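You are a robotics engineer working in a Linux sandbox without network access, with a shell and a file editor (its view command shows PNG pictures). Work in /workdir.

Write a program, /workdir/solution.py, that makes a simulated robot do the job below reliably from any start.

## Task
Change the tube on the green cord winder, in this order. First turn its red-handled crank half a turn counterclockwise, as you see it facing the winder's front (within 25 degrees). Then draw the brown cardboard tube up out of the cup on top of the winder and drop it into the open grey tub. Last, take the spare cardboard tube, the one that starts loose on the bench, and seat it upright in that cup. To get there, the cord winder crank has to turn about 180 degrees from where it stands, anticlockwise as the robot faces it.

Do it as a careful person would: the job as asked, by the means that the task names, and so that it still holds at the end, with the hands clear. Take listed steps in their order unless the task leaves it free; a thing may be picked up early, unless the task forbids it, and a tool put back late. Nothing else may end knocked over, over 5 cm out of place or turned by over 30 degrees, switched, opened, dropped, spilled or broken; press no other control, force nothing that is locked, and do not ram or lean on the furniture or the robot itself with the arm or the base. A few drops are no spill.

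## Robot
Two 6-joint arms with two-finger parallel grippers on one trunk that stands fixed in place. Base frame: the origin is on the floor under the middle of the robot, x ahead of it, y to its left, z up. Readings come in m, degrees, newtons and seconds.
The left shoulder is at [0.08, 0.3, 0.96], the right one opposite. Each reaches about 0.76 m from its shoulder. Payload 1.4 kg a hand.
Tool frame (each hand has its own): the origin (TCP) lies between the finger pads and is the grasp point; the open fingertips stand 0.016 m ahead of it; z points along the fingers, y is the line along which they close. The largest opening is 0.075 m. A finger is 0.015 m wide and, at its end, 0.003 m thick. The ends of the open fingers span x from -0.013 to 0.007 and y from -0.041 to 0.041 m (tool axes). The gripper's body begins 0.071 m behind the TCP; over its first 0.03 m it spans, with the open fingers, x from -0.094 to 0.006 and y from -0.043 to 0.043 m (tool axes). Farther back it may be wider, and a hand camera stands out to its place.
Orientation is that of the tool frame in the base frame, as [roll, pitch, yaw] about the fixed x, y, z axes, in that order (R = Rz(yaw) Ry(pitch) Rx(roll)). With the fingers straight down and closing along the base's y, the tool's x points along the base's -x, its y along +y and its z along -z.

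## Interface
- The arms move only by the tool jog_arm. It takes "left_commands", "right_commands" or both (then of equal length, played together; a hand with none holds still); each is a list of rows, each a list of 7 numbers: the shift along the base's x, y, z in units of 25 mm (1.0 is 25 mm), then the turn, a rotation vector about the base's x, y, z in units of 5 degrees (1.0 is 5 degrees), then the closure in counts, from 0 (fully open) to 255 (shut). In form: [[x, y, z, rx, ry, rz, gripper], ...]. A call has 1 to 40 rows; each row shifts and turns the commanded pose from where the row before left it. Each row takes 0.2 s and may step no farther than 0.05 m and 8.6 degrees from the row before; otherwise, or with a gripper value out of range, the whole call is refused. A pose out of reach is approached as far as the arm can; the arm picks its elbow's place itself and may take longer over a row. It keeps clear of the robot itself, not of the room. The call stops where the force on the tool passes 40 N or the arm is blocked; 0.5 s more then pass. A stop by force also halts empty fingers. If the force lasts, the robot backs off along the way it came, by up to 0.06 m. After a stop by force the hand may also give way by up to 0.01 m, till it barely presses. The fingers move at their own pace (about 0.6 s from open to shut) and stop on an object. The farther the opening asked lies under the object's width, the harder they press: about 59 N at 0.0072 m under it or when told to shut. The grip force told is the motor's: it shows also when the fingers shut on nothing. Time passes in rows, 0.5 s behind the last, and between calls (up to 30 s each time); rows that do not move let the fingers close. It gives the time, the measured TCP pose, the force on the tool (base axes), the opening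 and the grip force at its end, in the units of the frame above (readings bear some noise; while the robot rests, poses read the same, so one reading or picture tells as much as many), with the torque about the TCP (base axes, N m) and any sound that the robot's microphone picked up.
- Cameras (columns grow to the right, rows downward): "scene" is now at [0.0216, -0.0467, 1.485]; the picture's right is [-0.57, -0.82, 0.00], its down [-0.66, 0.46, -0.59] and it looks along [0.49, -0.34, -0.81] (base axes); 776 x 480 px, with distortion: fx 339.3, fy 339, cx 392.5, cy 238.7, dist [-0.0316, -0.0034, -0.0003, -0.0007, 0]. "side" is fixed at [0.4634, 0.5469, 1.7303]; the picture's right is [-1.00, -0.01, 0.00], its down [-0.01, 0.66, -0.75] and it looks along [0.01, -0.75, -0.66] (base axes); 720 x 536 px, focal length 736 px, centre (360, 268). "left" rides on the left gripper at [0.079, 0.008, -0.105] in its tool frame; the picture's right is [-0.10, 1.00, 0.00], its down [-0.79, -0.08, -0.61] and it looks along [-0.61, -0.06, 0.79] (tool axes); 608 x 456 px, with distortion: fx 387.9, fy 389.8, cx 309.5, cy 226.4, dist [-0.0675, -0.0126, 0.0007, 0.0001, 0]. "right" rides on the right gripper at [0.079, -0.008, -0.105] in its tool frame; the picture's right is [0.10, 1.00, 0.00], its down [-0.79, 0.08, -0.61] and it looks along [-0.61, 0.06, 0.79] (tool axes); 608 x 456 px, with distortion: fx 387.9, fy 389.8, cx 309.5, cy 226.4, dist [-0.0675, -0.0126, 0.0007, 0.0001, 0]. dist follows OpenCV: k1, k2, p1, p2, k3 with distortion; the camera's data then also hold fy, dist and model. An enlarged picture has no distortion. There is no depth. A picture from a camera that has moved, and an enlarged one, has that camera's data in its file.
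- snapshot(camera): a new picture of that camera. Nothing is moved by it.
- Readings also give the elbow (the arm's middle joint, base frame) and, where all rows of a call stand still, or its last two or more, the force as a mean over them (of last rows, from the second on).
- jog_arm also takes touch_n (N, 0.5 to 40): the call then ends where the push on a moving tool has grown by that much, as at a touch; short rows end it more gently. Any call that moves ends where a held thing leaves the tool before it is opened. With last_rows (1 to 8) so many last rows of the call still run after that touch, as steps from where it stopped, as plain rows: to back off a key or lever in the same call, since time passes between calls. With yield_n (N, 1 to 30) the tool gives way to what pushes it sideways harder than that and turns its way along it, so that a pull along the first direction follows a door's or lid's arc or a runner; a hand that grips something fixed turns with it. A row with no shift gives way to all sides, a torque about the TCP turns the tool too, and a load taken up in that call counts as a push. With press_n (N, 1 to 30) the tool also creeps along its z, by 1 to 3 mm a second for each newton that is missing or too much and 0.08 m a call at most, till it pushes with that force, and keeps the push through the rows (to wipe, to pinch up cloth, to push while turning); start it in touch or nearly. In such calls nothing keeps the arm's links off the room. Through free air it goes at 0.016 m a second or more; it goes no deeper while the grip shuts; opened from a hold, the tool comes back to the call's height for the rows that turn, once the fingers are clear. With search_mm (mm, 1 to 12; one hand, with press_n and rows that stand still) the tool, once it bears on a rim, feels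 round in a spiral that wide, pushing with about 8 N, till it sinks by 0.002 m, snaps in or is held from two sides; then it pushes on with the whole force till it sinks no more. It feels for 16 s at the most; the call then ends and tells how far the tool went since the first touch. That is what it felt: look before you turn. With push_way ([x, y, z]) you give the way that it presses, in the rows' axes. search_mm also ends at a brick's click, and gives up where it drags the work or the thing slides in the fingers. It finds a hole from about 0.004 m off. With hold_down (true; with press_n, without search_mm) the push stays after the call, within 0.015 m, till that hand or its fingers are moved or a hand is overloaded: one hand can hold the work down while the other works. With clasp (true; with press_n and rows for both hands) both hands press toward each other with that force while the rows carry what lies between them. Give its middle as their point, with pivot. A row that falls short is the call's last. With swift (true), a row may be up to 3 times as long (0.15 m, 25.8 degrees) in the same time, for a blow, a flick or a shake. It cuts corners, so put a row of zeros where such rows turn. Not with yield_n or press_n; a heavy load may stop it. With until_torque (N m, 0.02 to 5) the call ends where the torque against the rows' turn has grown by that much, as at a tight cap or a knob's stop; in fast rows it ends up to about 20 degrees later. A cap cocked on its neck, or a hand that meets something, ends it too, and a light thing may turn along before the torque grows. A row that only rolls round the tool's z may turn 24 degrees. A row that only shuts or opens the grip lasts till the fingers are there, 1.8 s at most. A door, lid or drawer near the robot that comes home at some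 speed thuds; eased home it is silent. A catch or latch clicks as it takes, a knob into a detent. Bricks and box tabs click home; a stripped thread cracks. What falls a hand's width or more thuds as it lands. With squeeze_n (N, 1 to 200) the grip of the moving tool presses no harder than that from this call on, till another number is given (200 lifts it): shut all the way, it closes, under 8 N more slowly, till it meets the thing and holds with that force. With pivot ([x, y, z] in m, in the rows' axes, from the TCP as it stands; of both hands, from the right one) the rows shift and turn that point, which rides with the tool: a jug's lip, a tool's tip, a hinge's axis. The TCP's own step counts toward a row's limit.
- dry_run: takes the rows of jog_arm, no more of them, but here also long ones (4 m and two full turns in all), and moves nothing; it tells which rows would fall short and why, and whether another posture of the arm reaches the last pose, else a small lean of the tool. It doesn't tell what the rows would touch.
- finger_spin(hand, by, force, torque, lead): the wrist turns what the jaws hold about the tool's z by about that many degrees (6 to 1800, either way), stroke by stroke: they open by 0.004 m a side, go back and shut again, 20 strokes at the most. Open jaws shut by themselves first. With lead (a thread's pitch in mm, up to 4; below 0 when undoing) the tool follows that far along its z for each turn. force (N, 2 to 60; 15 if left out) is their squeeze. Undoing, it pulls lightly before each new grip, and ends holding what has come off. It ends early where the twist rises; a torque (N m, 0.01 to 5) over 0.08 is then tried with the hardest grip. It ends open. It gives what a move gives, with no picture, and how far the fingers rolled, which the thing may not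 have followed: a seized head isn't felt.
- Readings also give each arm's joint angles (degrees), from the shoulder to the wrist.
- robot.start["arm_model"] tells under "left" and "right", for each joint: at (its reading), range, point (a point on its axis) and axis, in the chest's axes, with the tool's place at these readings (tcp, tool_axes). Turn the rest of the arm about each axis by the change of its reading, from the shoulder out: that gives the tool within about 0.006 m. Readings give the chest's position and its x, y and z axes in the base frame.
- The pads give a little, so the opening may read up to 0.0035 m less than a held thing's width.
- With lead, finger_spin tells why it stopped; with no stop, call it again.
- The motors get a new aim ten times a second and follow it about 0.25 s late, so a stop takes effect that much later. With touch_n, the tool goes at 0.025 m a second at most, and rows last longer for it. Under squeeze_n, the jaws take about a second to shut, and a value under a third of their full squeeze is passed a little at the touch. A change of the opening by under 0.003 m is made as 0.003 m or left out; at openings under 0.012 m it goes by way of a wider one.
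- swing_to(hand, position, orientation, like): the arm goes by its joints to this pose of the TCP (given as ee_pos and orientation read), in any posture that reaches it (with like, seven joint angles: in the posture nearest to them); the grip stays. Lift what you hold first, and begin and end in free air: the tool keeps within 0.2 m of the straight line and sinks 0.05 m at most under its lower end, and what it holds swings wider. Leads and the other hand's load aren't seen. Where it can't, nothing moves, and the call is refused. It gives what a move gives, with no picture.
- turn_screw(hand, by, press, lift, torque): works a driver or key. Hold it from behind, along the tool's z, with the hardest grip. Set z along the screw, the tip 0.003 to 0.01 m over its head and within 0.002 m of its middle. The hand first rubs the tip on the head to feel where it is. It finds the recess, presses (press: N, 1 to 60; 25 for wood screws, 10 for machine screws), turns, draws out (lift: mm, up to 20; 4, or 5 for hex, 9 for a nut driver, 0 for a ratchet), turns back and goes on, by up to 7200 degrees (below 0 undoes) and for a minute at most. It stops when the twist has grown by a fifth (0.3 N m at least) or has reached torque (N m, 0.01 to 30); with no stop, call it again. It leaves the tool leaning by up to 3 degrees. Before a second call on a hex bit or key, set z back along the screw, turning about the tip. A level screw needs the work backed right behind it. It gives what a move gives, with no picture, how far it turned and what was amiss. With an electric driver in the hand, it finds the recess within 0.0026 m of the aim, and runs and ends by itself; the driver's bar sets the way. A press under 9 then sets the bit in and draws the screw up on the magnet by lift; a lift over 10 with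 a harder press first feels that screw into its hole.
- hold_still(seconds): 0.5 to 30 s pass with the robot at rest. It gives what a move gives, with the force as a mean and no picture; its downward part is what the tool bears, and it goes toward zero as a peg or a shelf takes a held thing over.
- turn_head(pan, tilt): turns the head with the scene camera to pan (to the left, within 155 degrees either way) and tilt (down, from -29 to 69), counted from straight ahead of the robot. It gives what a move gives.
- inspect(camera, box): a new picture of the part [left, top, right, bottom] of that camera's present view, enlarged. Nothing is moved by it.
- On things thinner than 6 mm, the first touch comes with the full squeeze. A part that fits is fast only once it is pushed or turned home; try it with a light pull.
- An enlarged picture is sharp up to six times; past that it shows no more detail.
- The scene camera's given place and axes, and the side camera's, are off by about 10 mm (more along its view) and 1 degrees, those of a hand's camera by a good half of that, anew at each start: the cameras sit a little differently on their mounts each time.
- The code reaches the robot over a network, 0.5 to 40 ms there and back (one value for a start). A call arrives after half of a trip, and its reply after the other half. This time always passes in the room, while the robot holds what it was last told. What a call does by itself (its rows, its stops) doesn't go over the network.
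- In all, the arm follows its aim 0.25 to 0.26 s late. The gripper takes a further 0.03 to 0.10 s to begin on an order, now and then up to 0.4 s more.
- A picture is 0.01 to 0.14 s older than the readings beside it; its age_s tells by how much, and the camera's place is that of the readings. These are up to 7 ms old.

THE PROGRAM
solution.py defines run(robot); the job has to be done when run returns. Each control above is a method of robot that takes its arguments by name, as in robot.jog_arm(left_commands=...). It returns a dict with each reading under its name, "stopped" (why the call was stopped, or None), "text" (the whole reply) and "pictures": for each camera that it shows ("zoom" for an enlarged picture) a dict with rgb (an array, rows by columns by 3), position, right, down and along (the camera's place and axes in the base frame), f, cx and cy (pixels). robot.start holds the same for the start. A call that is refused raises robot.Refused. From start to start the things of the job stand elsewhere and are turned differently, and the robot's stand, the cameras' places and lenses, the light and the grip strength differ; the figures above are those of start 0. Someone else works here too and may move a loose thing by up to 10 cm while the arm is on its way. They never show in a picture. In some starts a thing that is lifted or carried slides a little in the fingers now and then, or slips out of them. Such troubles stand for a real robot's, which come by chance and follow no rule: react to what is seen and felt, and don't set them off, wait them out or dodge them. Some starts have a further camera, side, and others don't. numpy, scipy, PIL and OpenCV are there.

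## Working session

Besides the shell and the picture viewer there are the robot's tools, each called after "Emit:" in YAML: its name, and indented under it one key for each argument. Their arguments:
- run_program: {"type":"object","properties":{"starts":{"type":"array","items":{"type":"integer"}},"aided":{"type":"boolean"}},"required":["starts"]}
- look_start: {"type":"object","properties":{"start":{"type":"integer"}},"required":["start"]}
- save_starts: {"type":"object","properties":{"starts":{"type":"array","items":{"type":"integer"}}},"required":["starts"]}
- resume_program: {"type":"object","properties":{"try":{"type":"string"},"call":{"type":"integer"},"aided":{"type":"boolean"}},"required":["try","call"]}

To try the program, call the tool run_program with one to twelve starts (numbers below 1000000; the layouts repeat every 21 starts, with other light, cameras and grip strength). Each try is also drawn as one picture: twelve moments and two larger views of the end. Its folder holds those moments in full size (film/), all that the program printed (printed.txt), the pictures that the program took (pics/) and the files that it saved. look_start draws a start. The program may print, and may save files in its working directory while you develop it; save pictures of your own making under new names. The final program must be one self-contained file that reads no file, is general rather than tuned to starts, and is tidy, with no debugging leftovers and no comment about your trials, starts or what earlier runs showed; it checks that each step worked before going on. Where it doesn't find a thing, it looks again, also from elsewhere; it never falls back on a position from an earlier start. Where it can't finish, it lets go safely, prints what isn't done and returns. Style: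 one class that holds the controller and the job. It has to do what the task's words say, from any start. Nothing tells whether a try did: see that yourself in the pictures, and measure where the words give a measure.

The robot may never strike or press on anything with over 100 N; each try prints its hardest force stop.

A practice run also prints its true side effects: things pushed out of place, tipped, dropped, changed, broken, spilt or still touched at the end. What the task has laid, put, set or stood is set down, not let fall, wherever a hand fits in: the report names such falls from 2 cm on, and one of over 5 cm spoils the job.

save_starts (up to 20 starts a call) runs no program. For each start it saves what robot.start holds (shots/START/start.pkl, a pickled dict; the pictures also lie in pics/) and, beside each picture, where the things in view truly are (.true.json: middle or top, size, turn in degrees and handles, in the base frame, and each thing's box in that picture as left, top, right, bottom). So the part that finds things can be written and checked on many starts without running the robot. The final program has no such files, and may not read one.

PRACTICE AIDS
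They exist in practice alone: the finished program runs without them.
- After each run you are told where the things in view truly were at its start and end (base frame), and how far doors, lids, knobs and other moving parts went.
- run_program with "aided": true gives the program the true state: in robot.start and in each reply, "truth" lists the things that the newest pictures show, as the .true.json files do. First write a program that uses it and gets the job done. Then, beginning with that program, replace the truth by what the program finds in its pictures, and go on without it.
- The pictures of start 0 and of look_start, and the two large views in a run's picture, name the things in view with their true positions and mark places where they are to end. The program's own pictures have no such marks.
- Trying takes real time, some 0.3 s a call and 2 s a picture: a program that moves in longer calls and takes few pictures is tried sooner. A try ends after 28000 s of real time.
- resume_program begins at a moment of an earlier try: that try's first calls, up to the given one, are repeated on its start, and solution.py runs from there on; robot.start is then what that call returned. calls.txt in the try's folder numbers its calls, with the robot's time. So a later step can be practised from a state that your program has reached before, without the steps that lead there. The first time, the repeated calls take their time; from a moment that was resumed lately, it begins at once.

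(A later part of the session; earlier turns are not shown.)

View /workdir/view/m1.png

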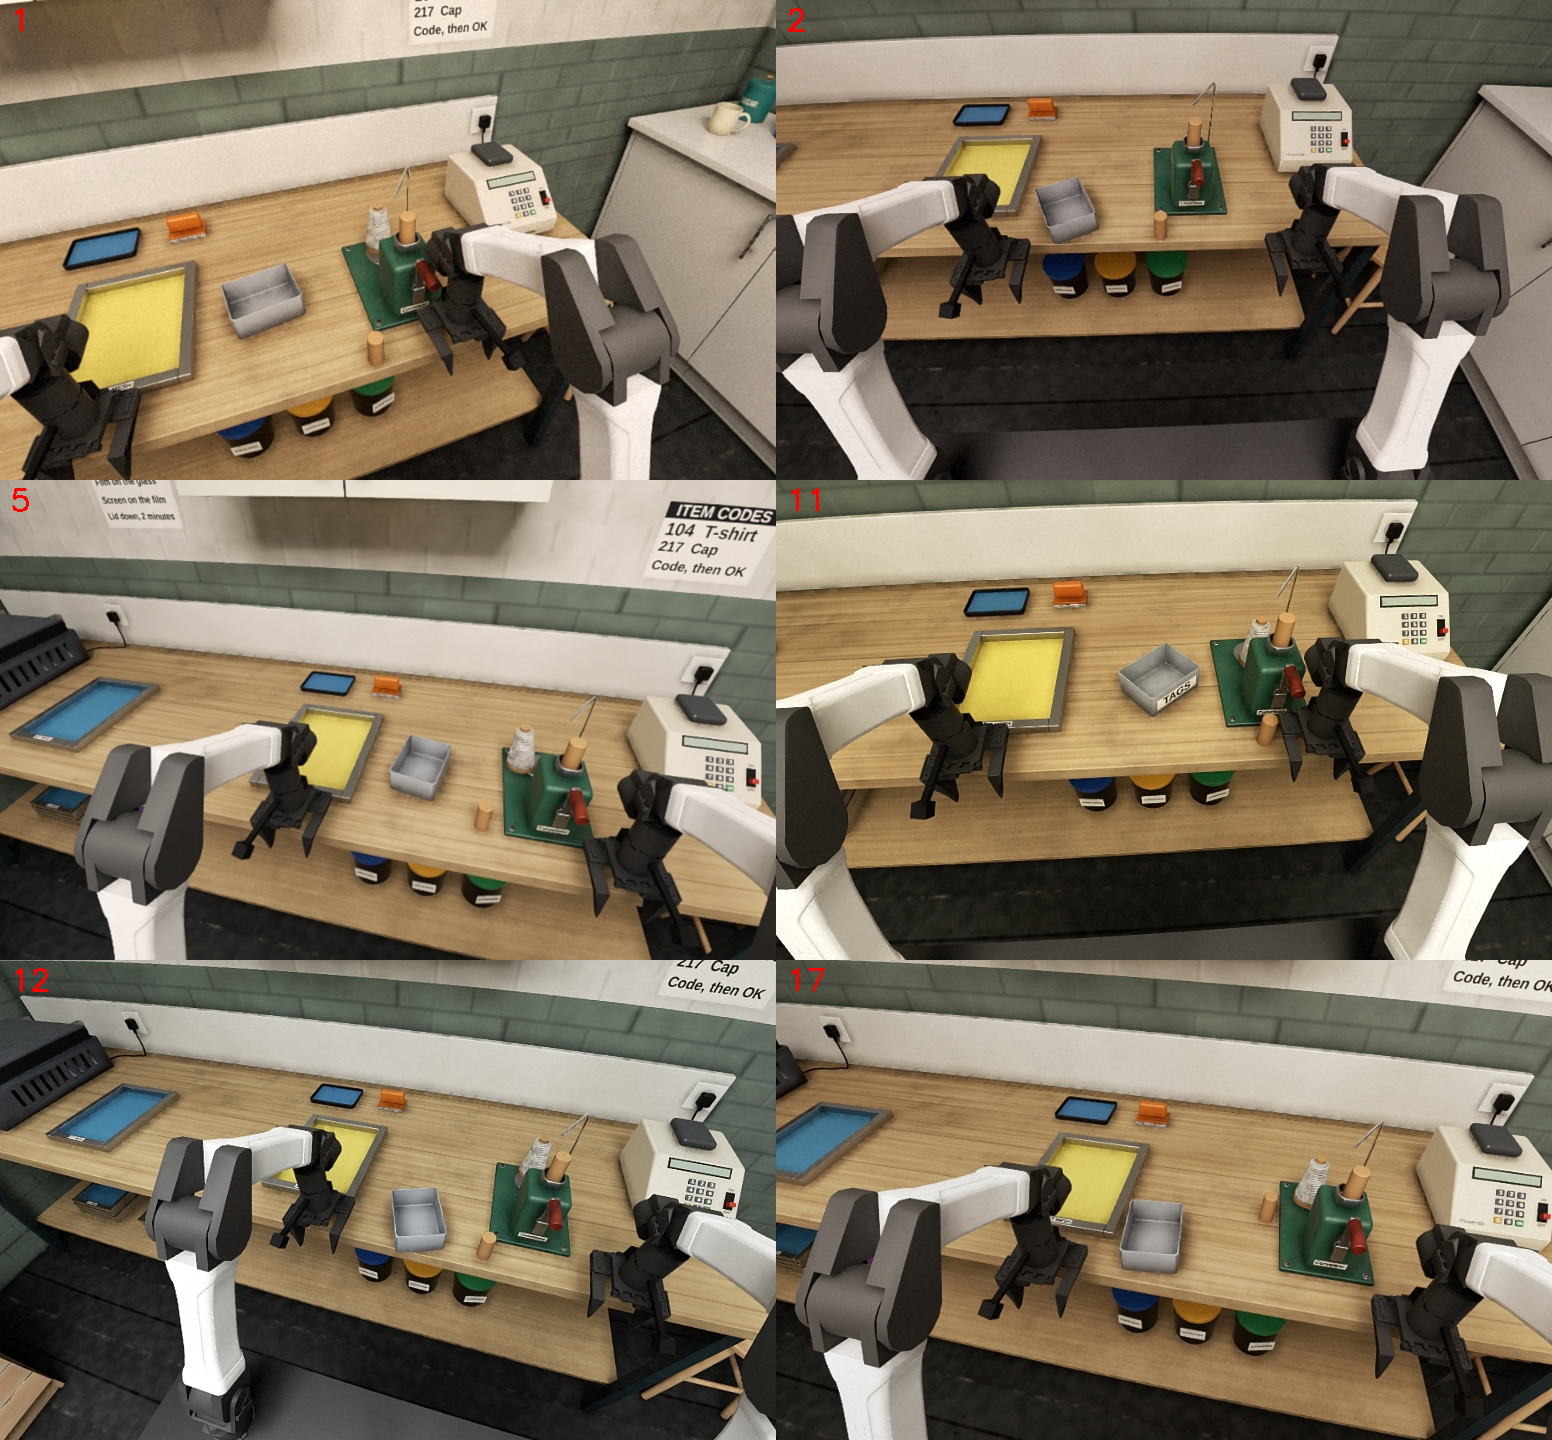

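View /workdir/view/m2.png

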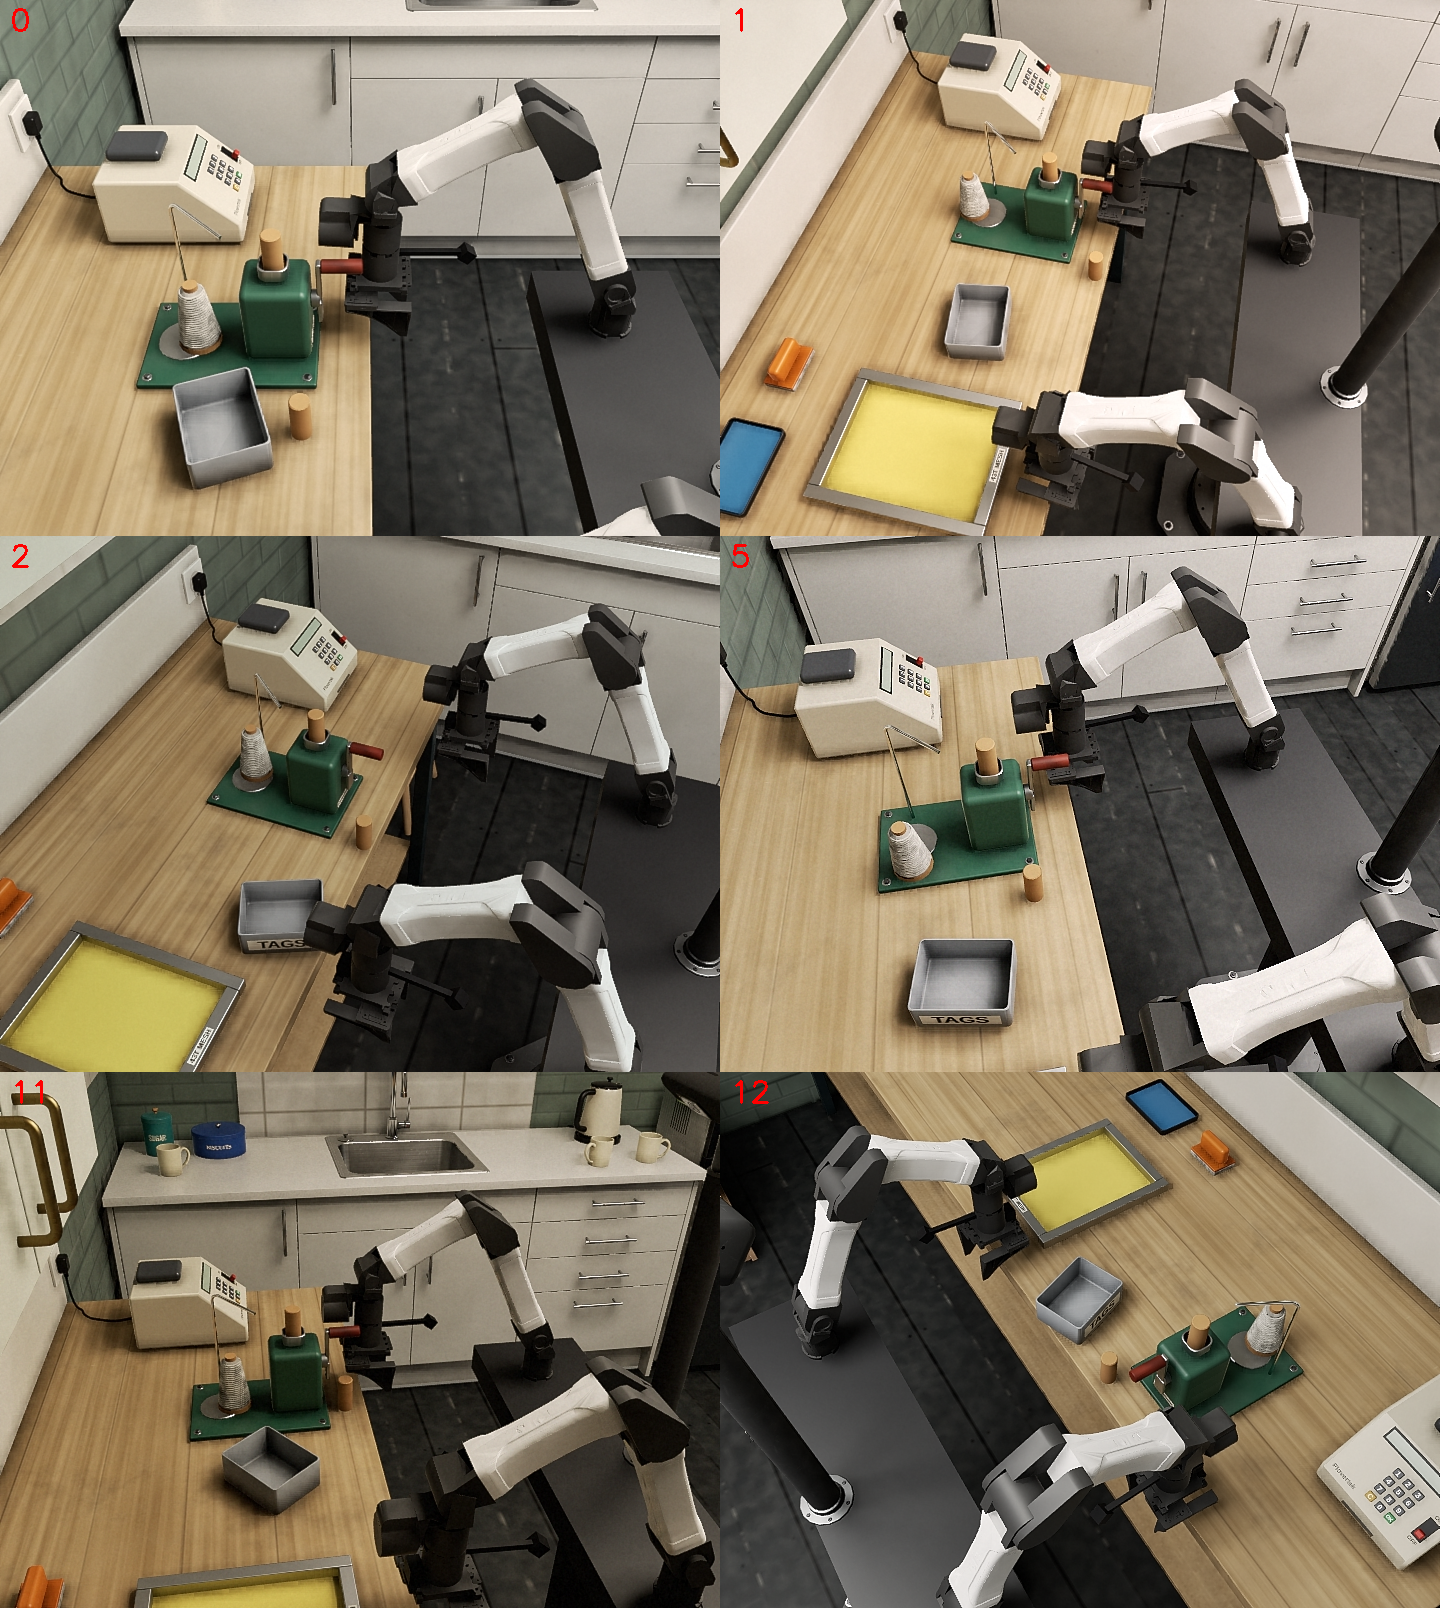

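```bash
cd /workdir; cat > kin.py <<'E'
import numpy as np, pickle, json, glob
from scipy.spatial.transform import Rotation as Rot
def load(i): return pickle.load(open(f'/workdir/shots/{i}/start.pkl','rb'))
def truth(i):
    T={}
    for f in sorted(glob.glob(f'/workdir/shots/{i}/pics/*.true.json')):
        for t in json.load(open(f))['things']:
            n=t['name']
            if n=='cardboard core': n='old' if t['centre'][2]>1 else 'spare'
            T[n]=t
    return T
def toolR(heading,dip,roll=0):
    h,d=np.radians([heading,dip])
    z=np.array([np.cos(h)*np.cos(d),np.sin(h)*np.cos(d),-np.sin(d)])
    y=np.array([-np.sin(h),np.cos(h),0])
    return np.column_stack([np.cross(y,z),y,z])@Rot.from_euler('z',roll,degrees=True).as_matrix()
L1,L2,L3=0.264,0.2523,0.074
def ik(p,R,side=-1):
    W=p+R@np.array([-0.044,0,-0.1663])
    b=np.array([0.06,0.3*side,0.96])
    d=W-b; q1=np.arctan2(d[1],d[0])
    er=np.array([np.cos(q1),np.sin(q1),0]); n=np.array([-er[1],er[0],0])
    z=R[:,2]; yaw=np.arcsin(z@n); ps=np.arctan2(z@er,z[2])%(2*np.pi)
    r=d@er-0.02-L3*np.sin(ps); h=d[2]-L3*np.cos(ps)
    D=np.hypot(r,h)
    c=(D*D-L1*L1-L2*L2)/(2*L1*L2)
    e=np.arccos(np.clip(c,-1,1))
    q2=np.arctan2(r,h)-np.arctan2(L2*np.sin(e),L1+L2*np.cos(e))
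    return D,np.degrees([q1,q2,e,ps-q2-e,yaw])
if __name__=='__main__':
    m=load(0)['arm_model']['right']; P=np.array(m['point']); print(np.linalg.norm(np.diff(P,axis=0),axis=1))
    print(ik(np.array(m['tcp'])+[0,0,.96],np.array(m['tool_axes']).T))
    for i in range(21):
        T=truth(i); c=np.array(T['cord winder cup seat']['top']); s=np.array(T['spare']['centre']); t=np.array(T['tag tub']['centre'])
        def maxdip(p,lim=0.505):
            h=np.degrees(np.arctan2(p[1]+.3,p[0]-.06))
            ok=[d for d in range(-30,91) if ik(p,toolR(h,d))[0]<lim]
            return (ok[0],ok[-1]) if ok else None
        print(i,c[:2],'cup',maxdip(c+[0,0,.085]),'spare',(s-c)[:2].round(3),maxdip(s+[0,0,.02]),'tub',(t-c)[:2].round(3),np.hypot(t[0]-.06,t[1]+.3).round(3),maxdip(t+[0,0,.08]))
E
python3 kin.py
cat > solution.py <<'E'
import numpy as np, pickle
from scipy.spatial.transform import Rotation as Rot
def toolR(heading,dip,roll=0):
    h,d=np.radians([heading,dip])
    z=np.array([np.cos(h)*np.cos(d),np.sin(h)*np.cos(d),-np.sin(d)])
    y=np.array([-np.sin(h),np.cos(h),0])
    return np.column_stack([np.cross(y,z),y,z])@Rot.from_euler('z',roll,degrees=True).as_matrix()
LOG=[]
class C:
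    def __init__(s,robot):
        s.r=robot; s.last=robot.start
        s.cmd={h:s.pose(h) for h in('left','right')}; s.g={'left':0,'right':0}
    def pose(s,h):
        return np.array(s.last[h+'_ee_pos']),Rot.from_euler('xyz',s.last[h+'_orientation'],degrees=True).as_matrix()
    def go(s,h,p,R,step=0.025,**k):
        p0,R0=s.cmd[h]; p=np.array(p,float)
        rv=Rot.from_matrix(R@R0.T).as_rotvec(degrees=True)
        n=int(max(1,np.ceil(np.linalg.norm(p-p0)/step),np.ceil(np.linalg.norm(rv)/6)))
        row=[*((p-p0)/n/0.025),*(rv/n/5),s.g[h]]
        s.last=s.r.jog_arm(**{h+'_commands':[[float(v) for v in row]]*n},**k)
        s.cmd[h]=(p,R)
        q,Q=s.pose(h)
        print(h,'go',p,'err',((q-p)*1000).round(1),Rot.from_matrix(Q@R.T).as_rotvec(degrees=True).round(1),s.last['stopped'],s.last[h+'_contact_force'],s.last[h+'_joint angles'],s.last['time'],list(s.last['pictures']))
    def zoom(s,cam,pic,P,w):
        d=np.array(P)-pic['position']; z=d@pic['along']
        u=pic['cx']+pic['f']*(d@pic['right'])/z; v=pic['cy']+pic['f']*(d@pic['down'])/z
        r=w*pic['f']/z
        H,W=pic['rgb'].shape[:2]
        box=[int(max(0,u-r)),int(max(0,v-r*.75)),int(min(W,u+r)),int(min(H,v+r*.75))]
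        o=s.r.inspect(camera=cam,box=box); q=o['pictures']['zoom']
        print('zoom',cam,box,{a:(b if a!='rgb' else b.shape) for a,b in q.items()},o.get('time'))
        LOG.append(o)
    def snap(s,cam):
        o=s.r.snapshot(camera=cam); LOG.append(o); return o['pictures'][cam]
def run(robot):
    c=C(robot)
    T={t['name']:t for t in robot.start['truth']} if isinstance(robot.start['truth'],list) else robot.start['truth']
    print(type(robot.start['truth']))
    cup=np.array(T['cord winder cup seat']['top'])
    c.go('right',[0.33,-0.33,0.90],toolR(0,90))
    print(c.last['text'])
    c.go('right',[0.33,-0.36,1.08],toolR(0,50))
    o=robot.turn_head(pan=-15,tilt=42); print(o['text'],list(o['pictures']))
    pic=c.snap('scene')
    c.zoom('scene',pic,cup+[0,0,-.04],0.22)
    c.zoom('scene',pic,cup+[0,0,0],0.1)
    side=robot.start['pictures']['side']
    c.zoom('side',side,cup+[0,0,-.04],0.2)
    c.zoom('side',side,cup+[-.04,0,0],0.1)
    c.snap('right')
    c.go('right',[0.36,-0.25,1.10],toolR(0,60)); c.snap('right')
    c.go('right',[0.36,-0.25,1.10],toolR(0,30)); c.snap('right')
    c.zoom('side',side,[.30,-.25,1.12],0.17)
    pic=c.snap('scene')
    c.zoom('scene',pic,[.30,-.25,1.12],0.17)
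    c.go('right',[0.50,-0.25,1.15],toolR(0,45)); c.snap('right')
    c.go('right',[0.36,-0.25,1.15],toolR(0,45)); c.snap('right')
    pickle.dump(LOG,open('log.pkl','wb'))
E
```

```text
[0.04552823 0.         0.26403661 0.25216316 0.08392383 0.05290841]
(np.float64(0.3965311631497442), array([-0.25268066, 26.73317473, 79.67086565, 73.6864443 , -0.26969283]))
0 [ 0.59 -0.25] cup (-30, 44) spare [-0.042  0.166] (-30, 68) tub [0.065 0.178] 0.637 (-30, 40)
1 [ 0.59 -0.25] cup (-30, 44) spare [-0.119  0.104] (-30, 90) tub [0.077 0.284] 0.693 (-30, 27)
2 [ 0.69 -0.1 ] cup (-30, 20) spare [-0.122  0.077] (-30, 58) tub [-0.058  0.299] 0.759 (-24, 2)
3 [ 0.64 -0.25] cup (-30, 35) spare [-0.009  0.129] (-30, 54) tub [0.06  0.315] 0.737 (-30, 13)
4 [ 0.64 -0.15] cup (-30, 32) spare [-0.045  0.146] (-30, 51) tub [0.055 0.277] 0.765 (-19, -3)
5 [ 0.59 -0.2 ] cup (-30, 43) spare [-0.045  0.137] (-30, 67) tub [0.074 0.286] 0.717 (-30, 20)
6 [ 0.64 -0.15] cup (-30, 32) spare [0.02  0.159] (-30, 36) tub [-0.074  0.303] 0.679 (-30, 30)
7 [ 0.59 -0.2 ] cup (-30, 43) spare [-0.124  0.153] (-30, 80) tub [0.067 0.292] 0.714 (-30, 21)
8 [ 0.64 -0.15] cup (-30, 32) spare [-0.11   0.162] (-30, 61) tub [0.049 0.316] 0.783 None
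9 [ 0.64 -0.2 ] cup (-30, 34) spare [0.067 0.149] (-30, 31) tub [0.107 0.286] 0.788 None
10 [ 0.64 -0.15] cup (-30, 32) spare [-0.097  0.101] (-30, 66) tub [0.076 0.261] 0.774 None
11 [ 0.59 -0.25] cup (-30, 44) spare [-0.097  0.02 ] (-30, 90) tub [0.061 0.22 ] 0.65 (-30, 37)
12 [ 0.59 -0.15] cup (-30, 41) spare [-0.104  0.097] (-30, 77) tub [-0.067  0.257] 0.616 (-30, 45)
13 [ 0.64 -0.15] cup (-30, 32) spare [-0.083  0.074] (-30, 65) tub [0.054 0.189] 0.719 (-30, 19)
14 [ 0.59 -0.15] cup (-30, 41) spare [-0.098  0.121] (-30, 73) tub [0.031 0.269] 0.7 (-30, 25)
15 [ 0.64 -0.15] cup (-30, 32) spare [-0.03   0.109] (-30, 52) tub [-0.036  0.328] 0.724 (-30, 17)
16 [ 0.64 -0.2 ] cup (-30, 34) spare [0.064 0.205] (-30, 25) tub [-0.074  0.268] 0.626 (-30, 43)
17 [ 0.64 -0.2 ] cup (-30, 34) spare [0.081 0.119] (-30, 30) tub [-0.046  0.343] 0.694 (-30, 26)
18 [ 0.59 -0.2 ] cup (-30, 43) spare [-0.029  0.129] (-30, 64) tub [-0.057  0.281] 0.607 (-30, 47)
19 [ 0.59 -0.25] cup (-30, 44) spare [-0.117  0.142] (-30, 86) tub [-0.004  0.258] 0.61 (-30, 46)
20 [ 0.64 -0.15] cup (-30, 32) spare [-0.069  0.167] (-30, 53) tub [0.057 0.252] 0.753 (-28, 5)
```

Emit:
run_program:
  starts: [0]
  aided: true

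```text
start 0: the program ran to its end; ended at 12 s after 20 calls; force stops 0; side effects: none; picture: runs/003_start0/film.png
truly, at the start (base frame, m): cord winder crank middle [0.511, -0.25, 0.997], turned to -0.0 degrees (shut 0.0, open 360.0); cardboard core middle [0.59, -0.25, 1.051], turned 180.0 degrees; tag tub middle [0.655, -0.072, 0.89], turned 109.0 degrees; cardboard core middle [0.548, -0.084, 0.895], turned -82.0 degrees; cord winder cup seat top [0.59, -0.25, 1.015], turned -90.0 degrees; cord winder cup middle [0.59, -0.25, 1.021], turned to -0.0 degrees (shut 0.0, open 360.0); bare screen middle [0.7, 0.3, 0.871], turned -90.0 degrees; cone of draw cord middle [0.716, -0.25, 0.933], turned -180.0 degrees; ticket printer clear key middle [0.699, -0.589, 0.928], slid to -0.0 (shut 0.0, open 0.002); ticket printer seven key middle [0.713, -0.589, 0.941], slid to -0.0 (shut 0.0, open 0.002); ticket printer zero key middle [0.699, -0.61, 0.928], slid to -0.0 (shut 0.0, open 0.002); ticket printer four key middle [0.727, -0.589, 0.954], slid to -0.0 (shut 0.0, open 0.002); ticket printer eight key middle [0.713, -0.61, 0.941], slid to -0.0 (shut 0.0, open 0.002); ticket printer ok key middle [0.699, -0.631, 0.928], slid to -0.0 (shut 0.0, open 0.002)
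truly, at the end (base frame, m): cord winder crank middle [0.511, -0.25, 0.997], turned to -0.0 degrees (shut 0.0, open 360.0); cardboard core middle [0.59, -0.25, 1.051], turned 180.0 degrees; tag tub middle [0.655, -0.072, 0.89], turned 109.0 degrees; cardboard core middle [0.548, -0.084, 0.895], turned -82.0 degrees; cord winder cup seat top [0.59, -0.25, 1.015], turned -90.0 degrees; cord winder cup middle [0.59, -0.25, 1.021], turned to -0.0 degrees (shut 0.0, open 360.0); bare screen middle [0.7, 0.3, 0.871], turned -90.0 degrees; cone of draw cord middle [0.716, -0.25, 0.933], turned -180.0 degrees
truly, parts that move: cord winder crank turns from 0 (shut) to 360 (open) degrees: -0 at the start, -0 to -0 on the way, -0 at the end; cord winder cup turns from 0 (shut) to 360 (open) degrees: -0 at the start, -0 to -0 on the way, -0 at the end; ticket printer clear key slides from 0 (shut) to 2 (open) mm: -0 at the start, -0 to -0 on the way, -0 at the end; ticket printer seven key slides from 0 (shut) to 2 (open) mm: -0 at the start, -0 to -0 on the way, -0 at the end; ticket printer zero key slides from 0 (shut) to 2 (open) mm: -0 at the start, -0 to -0 on the way, -0 at the end; ticket printer four key slides from 0 (shut) to 2 (open) mm: -0 at the start, -0 to -0 on the way, -0 at the end; ticket printer eight key slides from 0 (shut) to 2 (open) mm: -0 at the start, -0 to -0 on the way, -0 at the end; ticket printer ok key slides from 0 (shut) to 2 (open) mm: -0 at the start, -0 to -0 on the way, -0 at the end
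2.6]
right_elbow: [-0.0141, -0.2782, 1.2061]
chest position: [0.0001, -0.0002, 0.9602]
chest axes: [[1.0, 0.0, 0.0], [0.0, 1.0, 0.0], [0.0, 0.0, 1.0]]
head pan, tilt: [-14.9, 42.0] []
zoom scene [331, 168, 520, 310] {'position': array([ 0.0456, -0.0244,  1.5034]), 'right': array([-0.2575, -0.9663,  0.    ]), 'down': array([-0.6462,  0.1722, -0.7435]), 'along': array([ 0.7184, -0.1915, -0.6687]), 'f': 1141.0, 'cx': 275.7, 'cy': 239.4, 'age_s': 0.031, 'rgb': (481, 776, 3)} None
zoom scene [382, 192, 471, 259] {'position': array([ 0.0456, -0.0244,  1.5034]), 'right': array([-0.2575, -0.9663,  0.    ]), 'down': array([-0.6462,  0.1722, -0.7435]), 'along': array([ 0.7184, -0.1915, -0.6687]), 'f': 2428.0, 'cx': 143.6, 'cy': 334.9, 'age_s': 0.025, 'rgb': (481, 776, 3)} None
zoom side [146, 197, 414, 398] {'position': array([0.4634, 0.5469, 1.7303]), 'right': array([-0.9999, -0.0101,  0.    ]), 'down': array([-0.0066,  0.6574, -0.7535]), 'along': array([ 0.0076, -0.7535, -0.6574]), 'f': 1963.5, 'cx': 573.3, 'cy': 189.3, 'age_s': 0.064, 'rgb': (536, 720, 3)} None
zoom side [237, 226, 374, 329] {'position': array([0.4634, 0.5469, 1.7303]), 'right': array([-0.9999, -0.0101,  0.    ]), 'down': array([-0.0066,  0.6574, -0.7535]), 'along': array([ 0.0076, -0.7535, -0.6574]), 'f': 3831.7, 'cx': 643.6, 'cy': 218.6, 'age_s': 0.047, 'rgb': (536, 720, 3)} None
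right go [ 0.36 -0.25  1.1 ] err [-1.1  0.2 -1.1] [ 0.1 -0.1  0.3] None [-4.0, -1.6, -4.9] [11.1, -5.8, 0.0, 84.6, 71.6, 95.3, 9.5] 6.4 []
right go [ 0.36 -0.25  1.1 ] err [0.2 0.6 0.6] [ 0.5  0.5 -0.2] None [2.3, -1.5, 4.1] [15.6, -31.4, 0.0, 117.6, 35.2, 103.3, 8.6] 8.0 []
zoom side [361, 127, 611, 315] {'position': array([0.4634, 0.5469, 1.7303]), 'right': array([-0.9999, -0.0101,  0.    ]), 'down': array([-0.0066,  0.6574, -0.7535]), 'along': array([ 0.0076, -0.7535, -0.6574]), 'f': 2099.3, 'cx': 0.8, 'cy': 402.0, 'age_s': 0.052, 'rgb': (536, 720, 3)} None
zoom scene [380, 206, 619, 385] {'position': array([ 0.0456, -0.0244,  1.5034]), 'right': array([-0.2575, -0.9663,  0.    ]), 'down': array([-0.6462,  0.1722, -0.7435]), 'along': array([ 0.7185, -0.1914, -0.6687]), 'f': 890.4, 'cx': 99.7, 'cy': 87.2, 'age_s': 0.031, 'rgb': (481, 776, 3)} None
right go [ 0.5  -0.25  1.15] err [-0.8  1.9  1.4] [ 0.1 -0.4 -0.1] None [-8.0, -1.3, -9.3] [8.4, 15.7, 0.0, 55.0, 64.2, 96.0, 6.0] 10.2 []
right go [ 0.36 -0.25  1.15] err [3.4 1.1 1.8] [ 0.1 -0.6  0.4] None [3.0, -0.9, 3.5] [13.1, -13.9, 0.0, 85.1, 63.9, 98.9, 9.0] 12.0 []
```

```bash
cd /workdir; ls runs/003_start0 runs/003_start0/pics runs/003_start0/film; head -30 runs/003_start0/printed.txt; cat runs/003_start0/calls.txt
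```

```text
runs/003_start0:
calls.txt
film
film.png
log.pkl
pics
printed.txt
solution.py

runs/003_start0/film:
00_0s.png
01_0s.png
02_5s.png
03_5s.png
04_5s.png
05_5s.png
06_8s.png
07_8s.png
08_8s.png
09_8s.png
10_12s.png
11_12s.png

runs/003_start0/pics:
000_left.json
000_left.png
000_right.json
000_right.png
000_scene.json
000_scene.png
000_side.json
000_side.png
004_scene.json
004_scene.png
005_zoom.json
005_zoom.png
006_zoom.json
006_zoom.png
007_zoom.json
007_zoom.png
008_zoom.json
008_zoom.png
009_right.json
009_right.png
011_right.json
011_right.png
013_right.json
013_right.png
014_zoom.json
014_zoom.png
015_scene.json
015_scene.png
016_zoom.json
016_zoom.png
018_right.json
018_right.png
020_right.json
020_right.png
<class 'list'>
right go [ 0.33 -0.33  0.9 ] err [ 1.4  0.8 -1.5] [ 0.   0.4 -0.2] None [7.1, 0.9, 0.6] [-5.3, 12.9, 0.0, 109.1, 58.3, 90.1, -5.1] 1.2 []
time: 1.2
left_ee_pos: [0.3968, 0.2986, 0.8849]
left_orientation: [-179.9, 0.0, 179.4]
left_contact_force: [0.4, -0.9, 0.3]
left_torque: [-0.01, -0.01, -0.01]
left_finger_gap: 0.0751
left_grasp_force: 0.1
left_joint angles: [0.3, 26.7, 0.0, 93.3, 60.0, 89.9, -0.3]
left_elbow: [0.1991, 0.2988, 1.1961]
right_ee_pos: [0.3314, -0.3292, 0.8985]
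right_orientation: [180.0, -0.4, 179.8]
right_contact_force: [7.1, 0.9, 0.6]
right_torque: [-0.03, 0.01, -0.08]
right_finger_gap: 0.0751
right_grasp_force: 0.1
right_joint angles: [-5.3, 12.9, 0.0, 109.1, 58.3, 90.1, -5.1]
right_elbow: [0.139, -0.3071, 1.217]
right joints allow a turn about the tool's z of: [130.0, -120.0]
chest position: [0.0001, -0.0002, 0.9602]
chest axes: [[1.0, 0.0, 0.0], [0.0, 1.0, 0.0], [0.0, 0.0, 1.0]]
head pan, tilt: [-34.6, 53.8]
right go [ 0.33 -0.36  1.08] err [-1.4  0.3 -4.1] [ 0.2  0.8 -0.5] None [-2.1, 2.0, -5.5] [-16.8, -21.5, 0.0, 105.5, 57.9, 79.6, -12.7] 3.3 []
time: 4.6
left_ee_pos: [0.3968, 0.2987, 0.8849]
left_orientation: [-179.9, 0.0, 179.4]
left_contact_force: [-0.4, 0.6, -0.5]
left_torque: [0.0, -0.01, -0.03]
left_finger_gap: 0.0751
1 1.2 s jog_arm
2 3.3 s jog_arm
3 4.6 s turn_head
4 4.6 s snapshot
5 4.7 s inspect
6 4.7 s inspect
7 4.8 s inspect
8 4.8 s inspect
9 4.9 s snapshot
10 6.4 s jog_arm
11 6.5 s snapshot
12 8.0 s jog_arm
13 8.1 s snapshot
14 8.1 s inspect
15 8.2 s snapshot
16 8.2 s inspect
17 10.2 s jog_arm
18 10.3 s snapshot
19 12.0 s jog_arm
20 12.1 s snapshot
```

```bash
cd /workdir; cat > mm.py <<'E'
import sys,cv2,numpy as np,os
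def mont(files,out,cols=2,w=760,label=True):
    ims=[]
    for f in files:
        a=cv2.imread(f) if isinstance(f,str) else f
        h=int(a.shape[0]*w/a.shape[1]); a=cv2.resize(a,(w,h),interpolation=cv2.INTER_AREA if w<a.shape[1] else cv2.INTER_CUBIC)
        if label and isinstance(f,str): cv2.putText(a,os.path.basename(f)[:-4],(5,18),0,.55,(0,255,255),2)
        ims.append(a)
    rows=[]
    for k in range(0,len(ims),cols):
        r=ims[k:k+cols]; H=max(a.shape[0] for a in r)
        r=[np.pad(a,((0,H-a.shape[0]),(0,0),(0,0))) for a in r]+[np.zeros((H,w,3),np.uint8)]*(cols-len(r))
        rows.append(np.hstack(r))
    cv2.imwrite(out,np.vstack(rows))
if __name__=='__main__':
    mont(sys.argv[3:],'/workdir/view/m.png',int(sys.argv[1]),int(sys.argv[2]))
E
cd runs/003_start0/pics; python3 /workdir/mm.py 2 760 005_zoom.png 006_zoom.png 007_zoom.png 008_zoom.png 014_zoom.png 016_zoom.png; cp /workdir/view/m.png /workdir/view/m1.png; python3 /workdir/mm.py 2 608 011_right.png 013_right.png 018_right.png 020_right.png
```

```text
(no output)
```

View /workdir/view/m1.png

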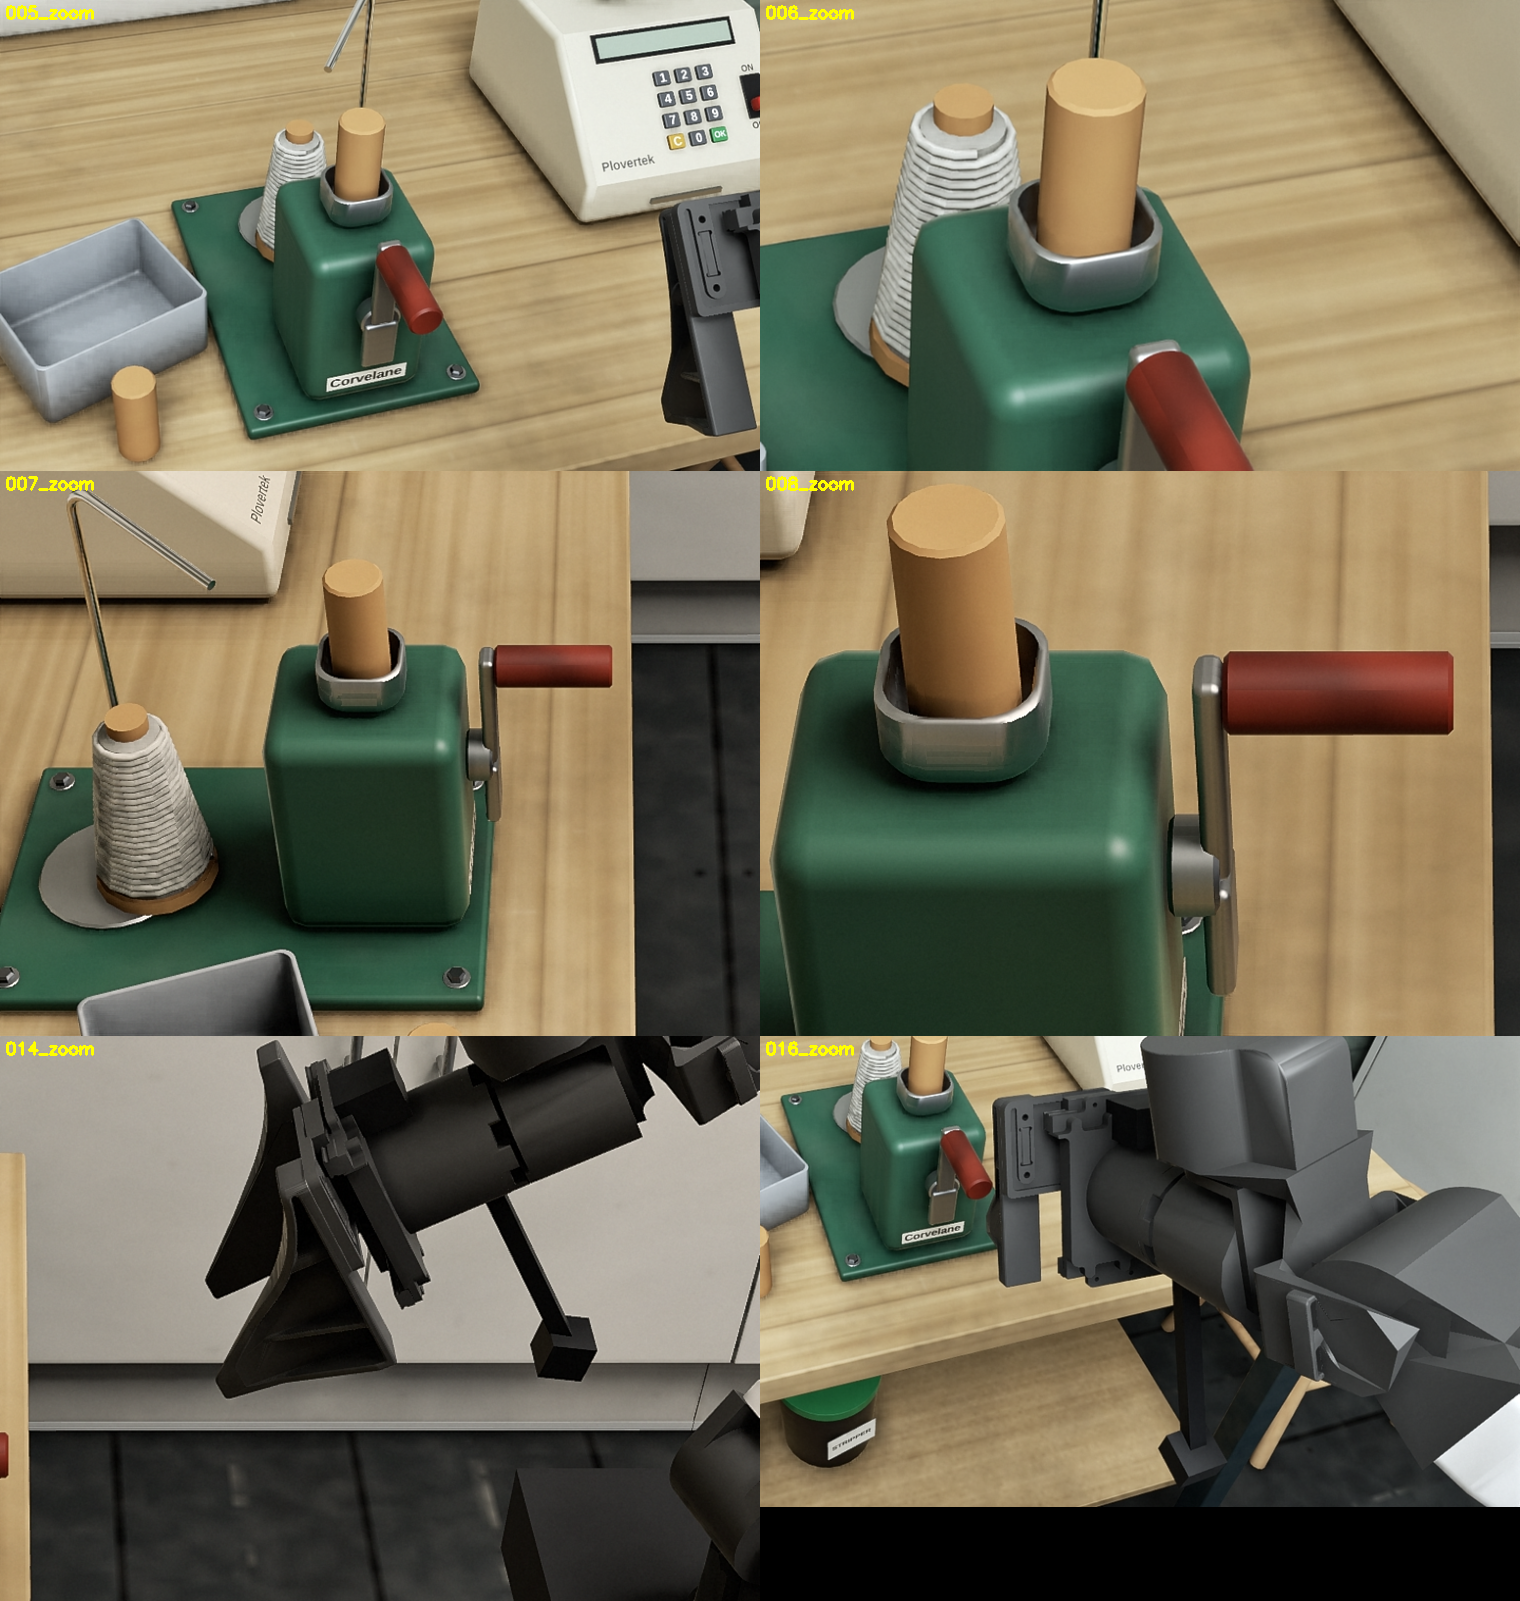

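View /workdir/view/m.png

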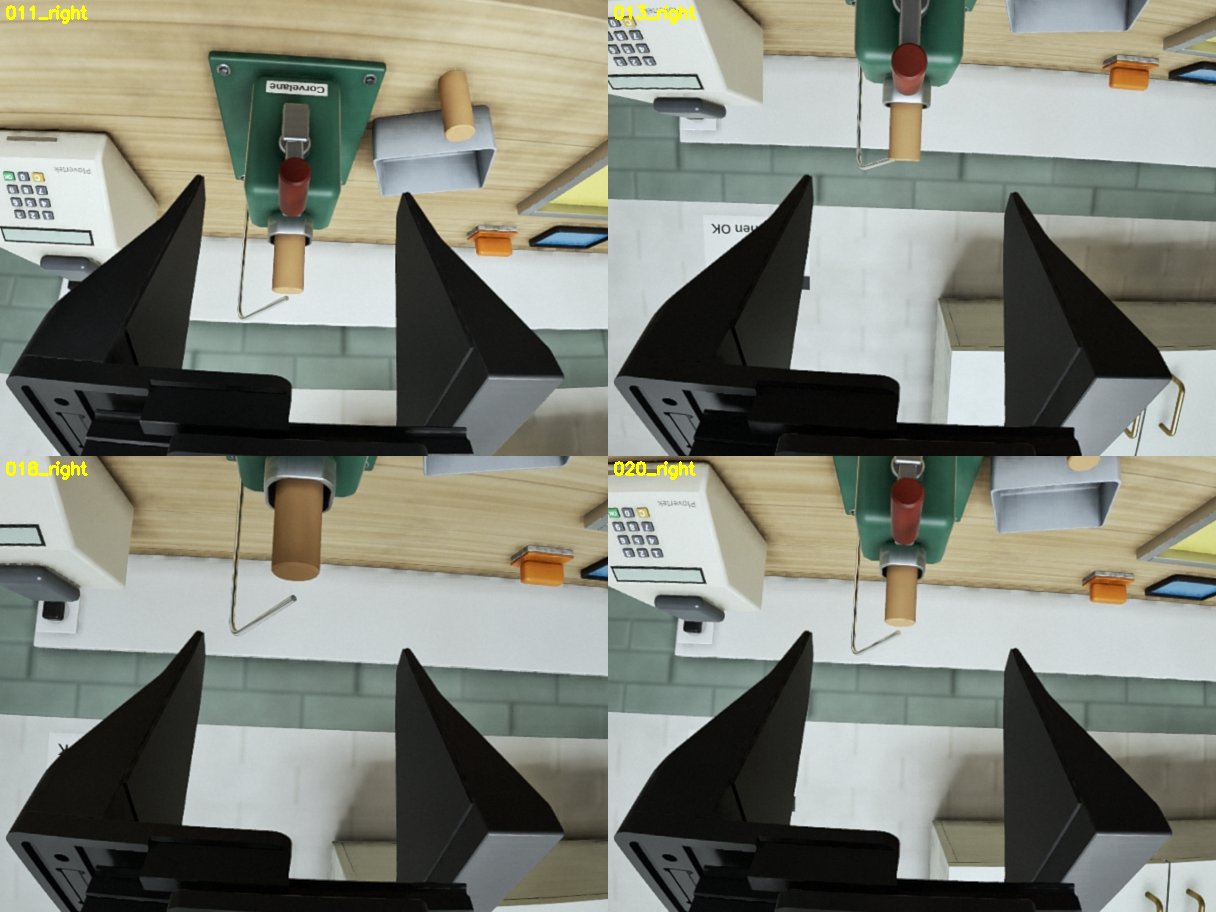

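```bash
cd /workdir; cat > cam.py <<'E'
import numpy as np, json, cv2
from scipy.spatial.transform import Rotation as Rot
class Cam:
    def __init__(s,d,rgb=None):
        s.p=np.array(d['position'],float); R=np.array([d['right'],d['down'],d['along']],float).T
        U,_,V=np.linalg.svd(R); s.R=U@V
        s.K=np.array([[d['f'],0,d['cx']],[0,d.get('fy',d['f']),d['cy']],[0,0,1.]]); s.dist=np.array(d.get('dist',[0]*5),float)
        s.rgb=d.get('rgb',rgb)
    @staticmethod
    def file(f): return Cam(json.load(open(f+'.json')),cv2.imread(f+'.png')[...,::-1].copy())
    def proj(s,P,x=None):
        p,R=s.p,s.R
        if x is not None: p=p+x[:3]; R=Rot.from_rotvec(x[3:6]).as_matrix()@R
        Q=(np.atleast_2d(P)-p)@R
        return cv2.projectPoints(Q,np.zeros(3),np.zeros(3),s.K,s.dist)[0][:,0]
    def ray(s,uv):
        n=cv2.undistortPoints(np.array(uv,float).reshape(-1,1,2),s.K,s.dist)[:,0]
        return np.c_[n,np.ones(len(n))]@s.R.T
    def hit(s,uv,val,ax=2):
        r=s.ray(uv); return s.p+r*((val-s.p[ax])/r[:,ax])[:,None]
def grid(rgb,box,k,step=20):
    x0,y0,x1,y1=box
    a=cv2.resize(rgb[y0:y1,x0:x1],None,fx=k,fy=k,interpolation=cv2.INTER_CUBIC)[...,::-1].copy()
    for x in range((x0//step+1)*step,x1,step):
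        X=int((x-x0+.5)*k); cv2.line(a,(X,0),(X,8),(0,255,255)); cv2.putText(a,str(x),(X-12,20),0,.35,(0,255,255))
    for y in range((y0//step+1)*step,y1,step):
        Y=int((y-y0+.5)*k); cv2.line(a,(0,Y),(8,Y),(0,255,255)); cv2.putText(a,str(y),(10,Y+4),0,.35,(0,255,255))
    return a
E
cat > t1.py <<'E'
from cam import *
d='runs/003_start0/pics/'
pts={'tubetop':[.59,-.25,1.086],'handle_end':[.46,-.25,1.027],'spare':[.548,-.084,.93],'pivot':[.53,-.25,.965]}
for n in ['005_zoom','006_zoom','007_zoom','008_zoom','011_right','013_right','018_right','020_right']:
    c=Cam.file(d+n); print(n,{k:c.proj(v)[0].round(0).tolist() for k,v in pts.items()})
# rough measurements relative to the tube top in each view
c=Cam.file(d+'007_zoom'); k=720/760
def H(c,uv,val,ax,ref,P,k,oy=0):
    off=c.proj(P)[0]-(np.array(ref)-[0,oy])*k
    return (c.hit((np.array(uv)-[0,oy])*k+off,val,ax)-[.59,-.25,0]).round(4)
ref=(353,577); P=[.59,-.25,1.086]
print('handle',H(c,[(612,645),(612,687),(496,645),(496,687),(612,666)],-.25,1,ref,P,k,471))
print('plate',H(c,[(45,769),(483,998),(493,769)],.872,2,ref,P,k,471))
print('edge',H(c,[(630,500),(636,1000)],.86,2,ref,P,k,471))
print('wire',H(c,[(212,585)],-.25,1,ref,P,k,471),H(c,[(74,496)],-.31,1,ref,P,k,471))
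c=Cam.file(d+'005_zoom'); k=776/760; ref=(362,121)
print('plate',H(c,[(172,200),(251,434),(480,388)],.872,2,ref,P,k))
print('wire',H(c,[(328,69)],-.25,1,ref,P,k))
print('handle',H(c,[(426,318)],1.027,2,ref,P,k))
print('spare',H(c,[(134,382)],.93,2,ref,P,k))
E
python3 t1.py
```

```text
005_zoom {'tubetop': [400.0, 111.0], 'handle_end': [468.0, 322.0], 'spare': [167.0, 377.0], 'pivot': [417.0, 313.0]}
006_zoom {'tubetop': [408.0, 62.0], 'handle_end': [553.0, 510.0], 'spare': [-87.0, 629.0], 'pivot': [445.0, 491.0]}
007_zoom {'tubetop': [346.0, 114.0], 'handle_end': [594.0, 201.0], 'spare': [420.0, 557.0], 'pivot': [469.0, 282.0]}
008_zoom {'tubetop': [200.0, 72.0], 'handle_end': [685.0, 241.0], 'spare': [345.0, 936.0], 'pivot': [440.0, 400.0]}
011_right {'tubetop': [288.0, 308.0], 'handle_end': [302.0, 180.0], 'spare': [467.0, 152.0], 'pivot': [300.0, 157.0]}
013_right {'tubetop': [300.0, 177.0], 'handle_end': [312.0, 74.0], 'spare': [516.0, 5.0], 'pivot': [314.0, 14.0]}
018_right {'tubetop': [306.0, 132.0], 'handle_end': [342.0, -183.0], 'spare': [584.0, -89.0], 'pivot': [329.0, -128.0]}
020_right {'tubetop': [296.0, 182.0], 'handle_end': [311.0, 45.0], 'spare': [486.0, 26.0], 'pivot': [310.0, 25.0]}
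handle [[-0.1283  0.      1.0427]
 [-0.1285  0.      1.014 ]
 [-0.0694 -0.      1.0422]
 [-0.0685 -0.      1.0135]
 [-0.1284  0.      1.0285]]
plate [[ 0.2071 -0.0819  0.872 ]
 [-0.0613  0.0891  0.872 ]
 [-0.0586 -0.0846  0.872 ]]
edge [[-0.1409 -0.367   0.86  ]
 [-0.1426  0.0798  0.86  ]]
wire [[0.0705 0.     1.0803]] [[ 0.1495 -0.06    1.09  ]]
plate [[ 0.2093  0.0872  0.872 ]
 [-0.0608  0.0887  0.872 ]
 [-0.063  -0.0866  0.872 ]]
wire [[0.0685 0.     1.0822]]
handle [[-0.1224 -0.0014  1.027 ]]
spare [[-0.0421  0.166   0.93  ]]
```

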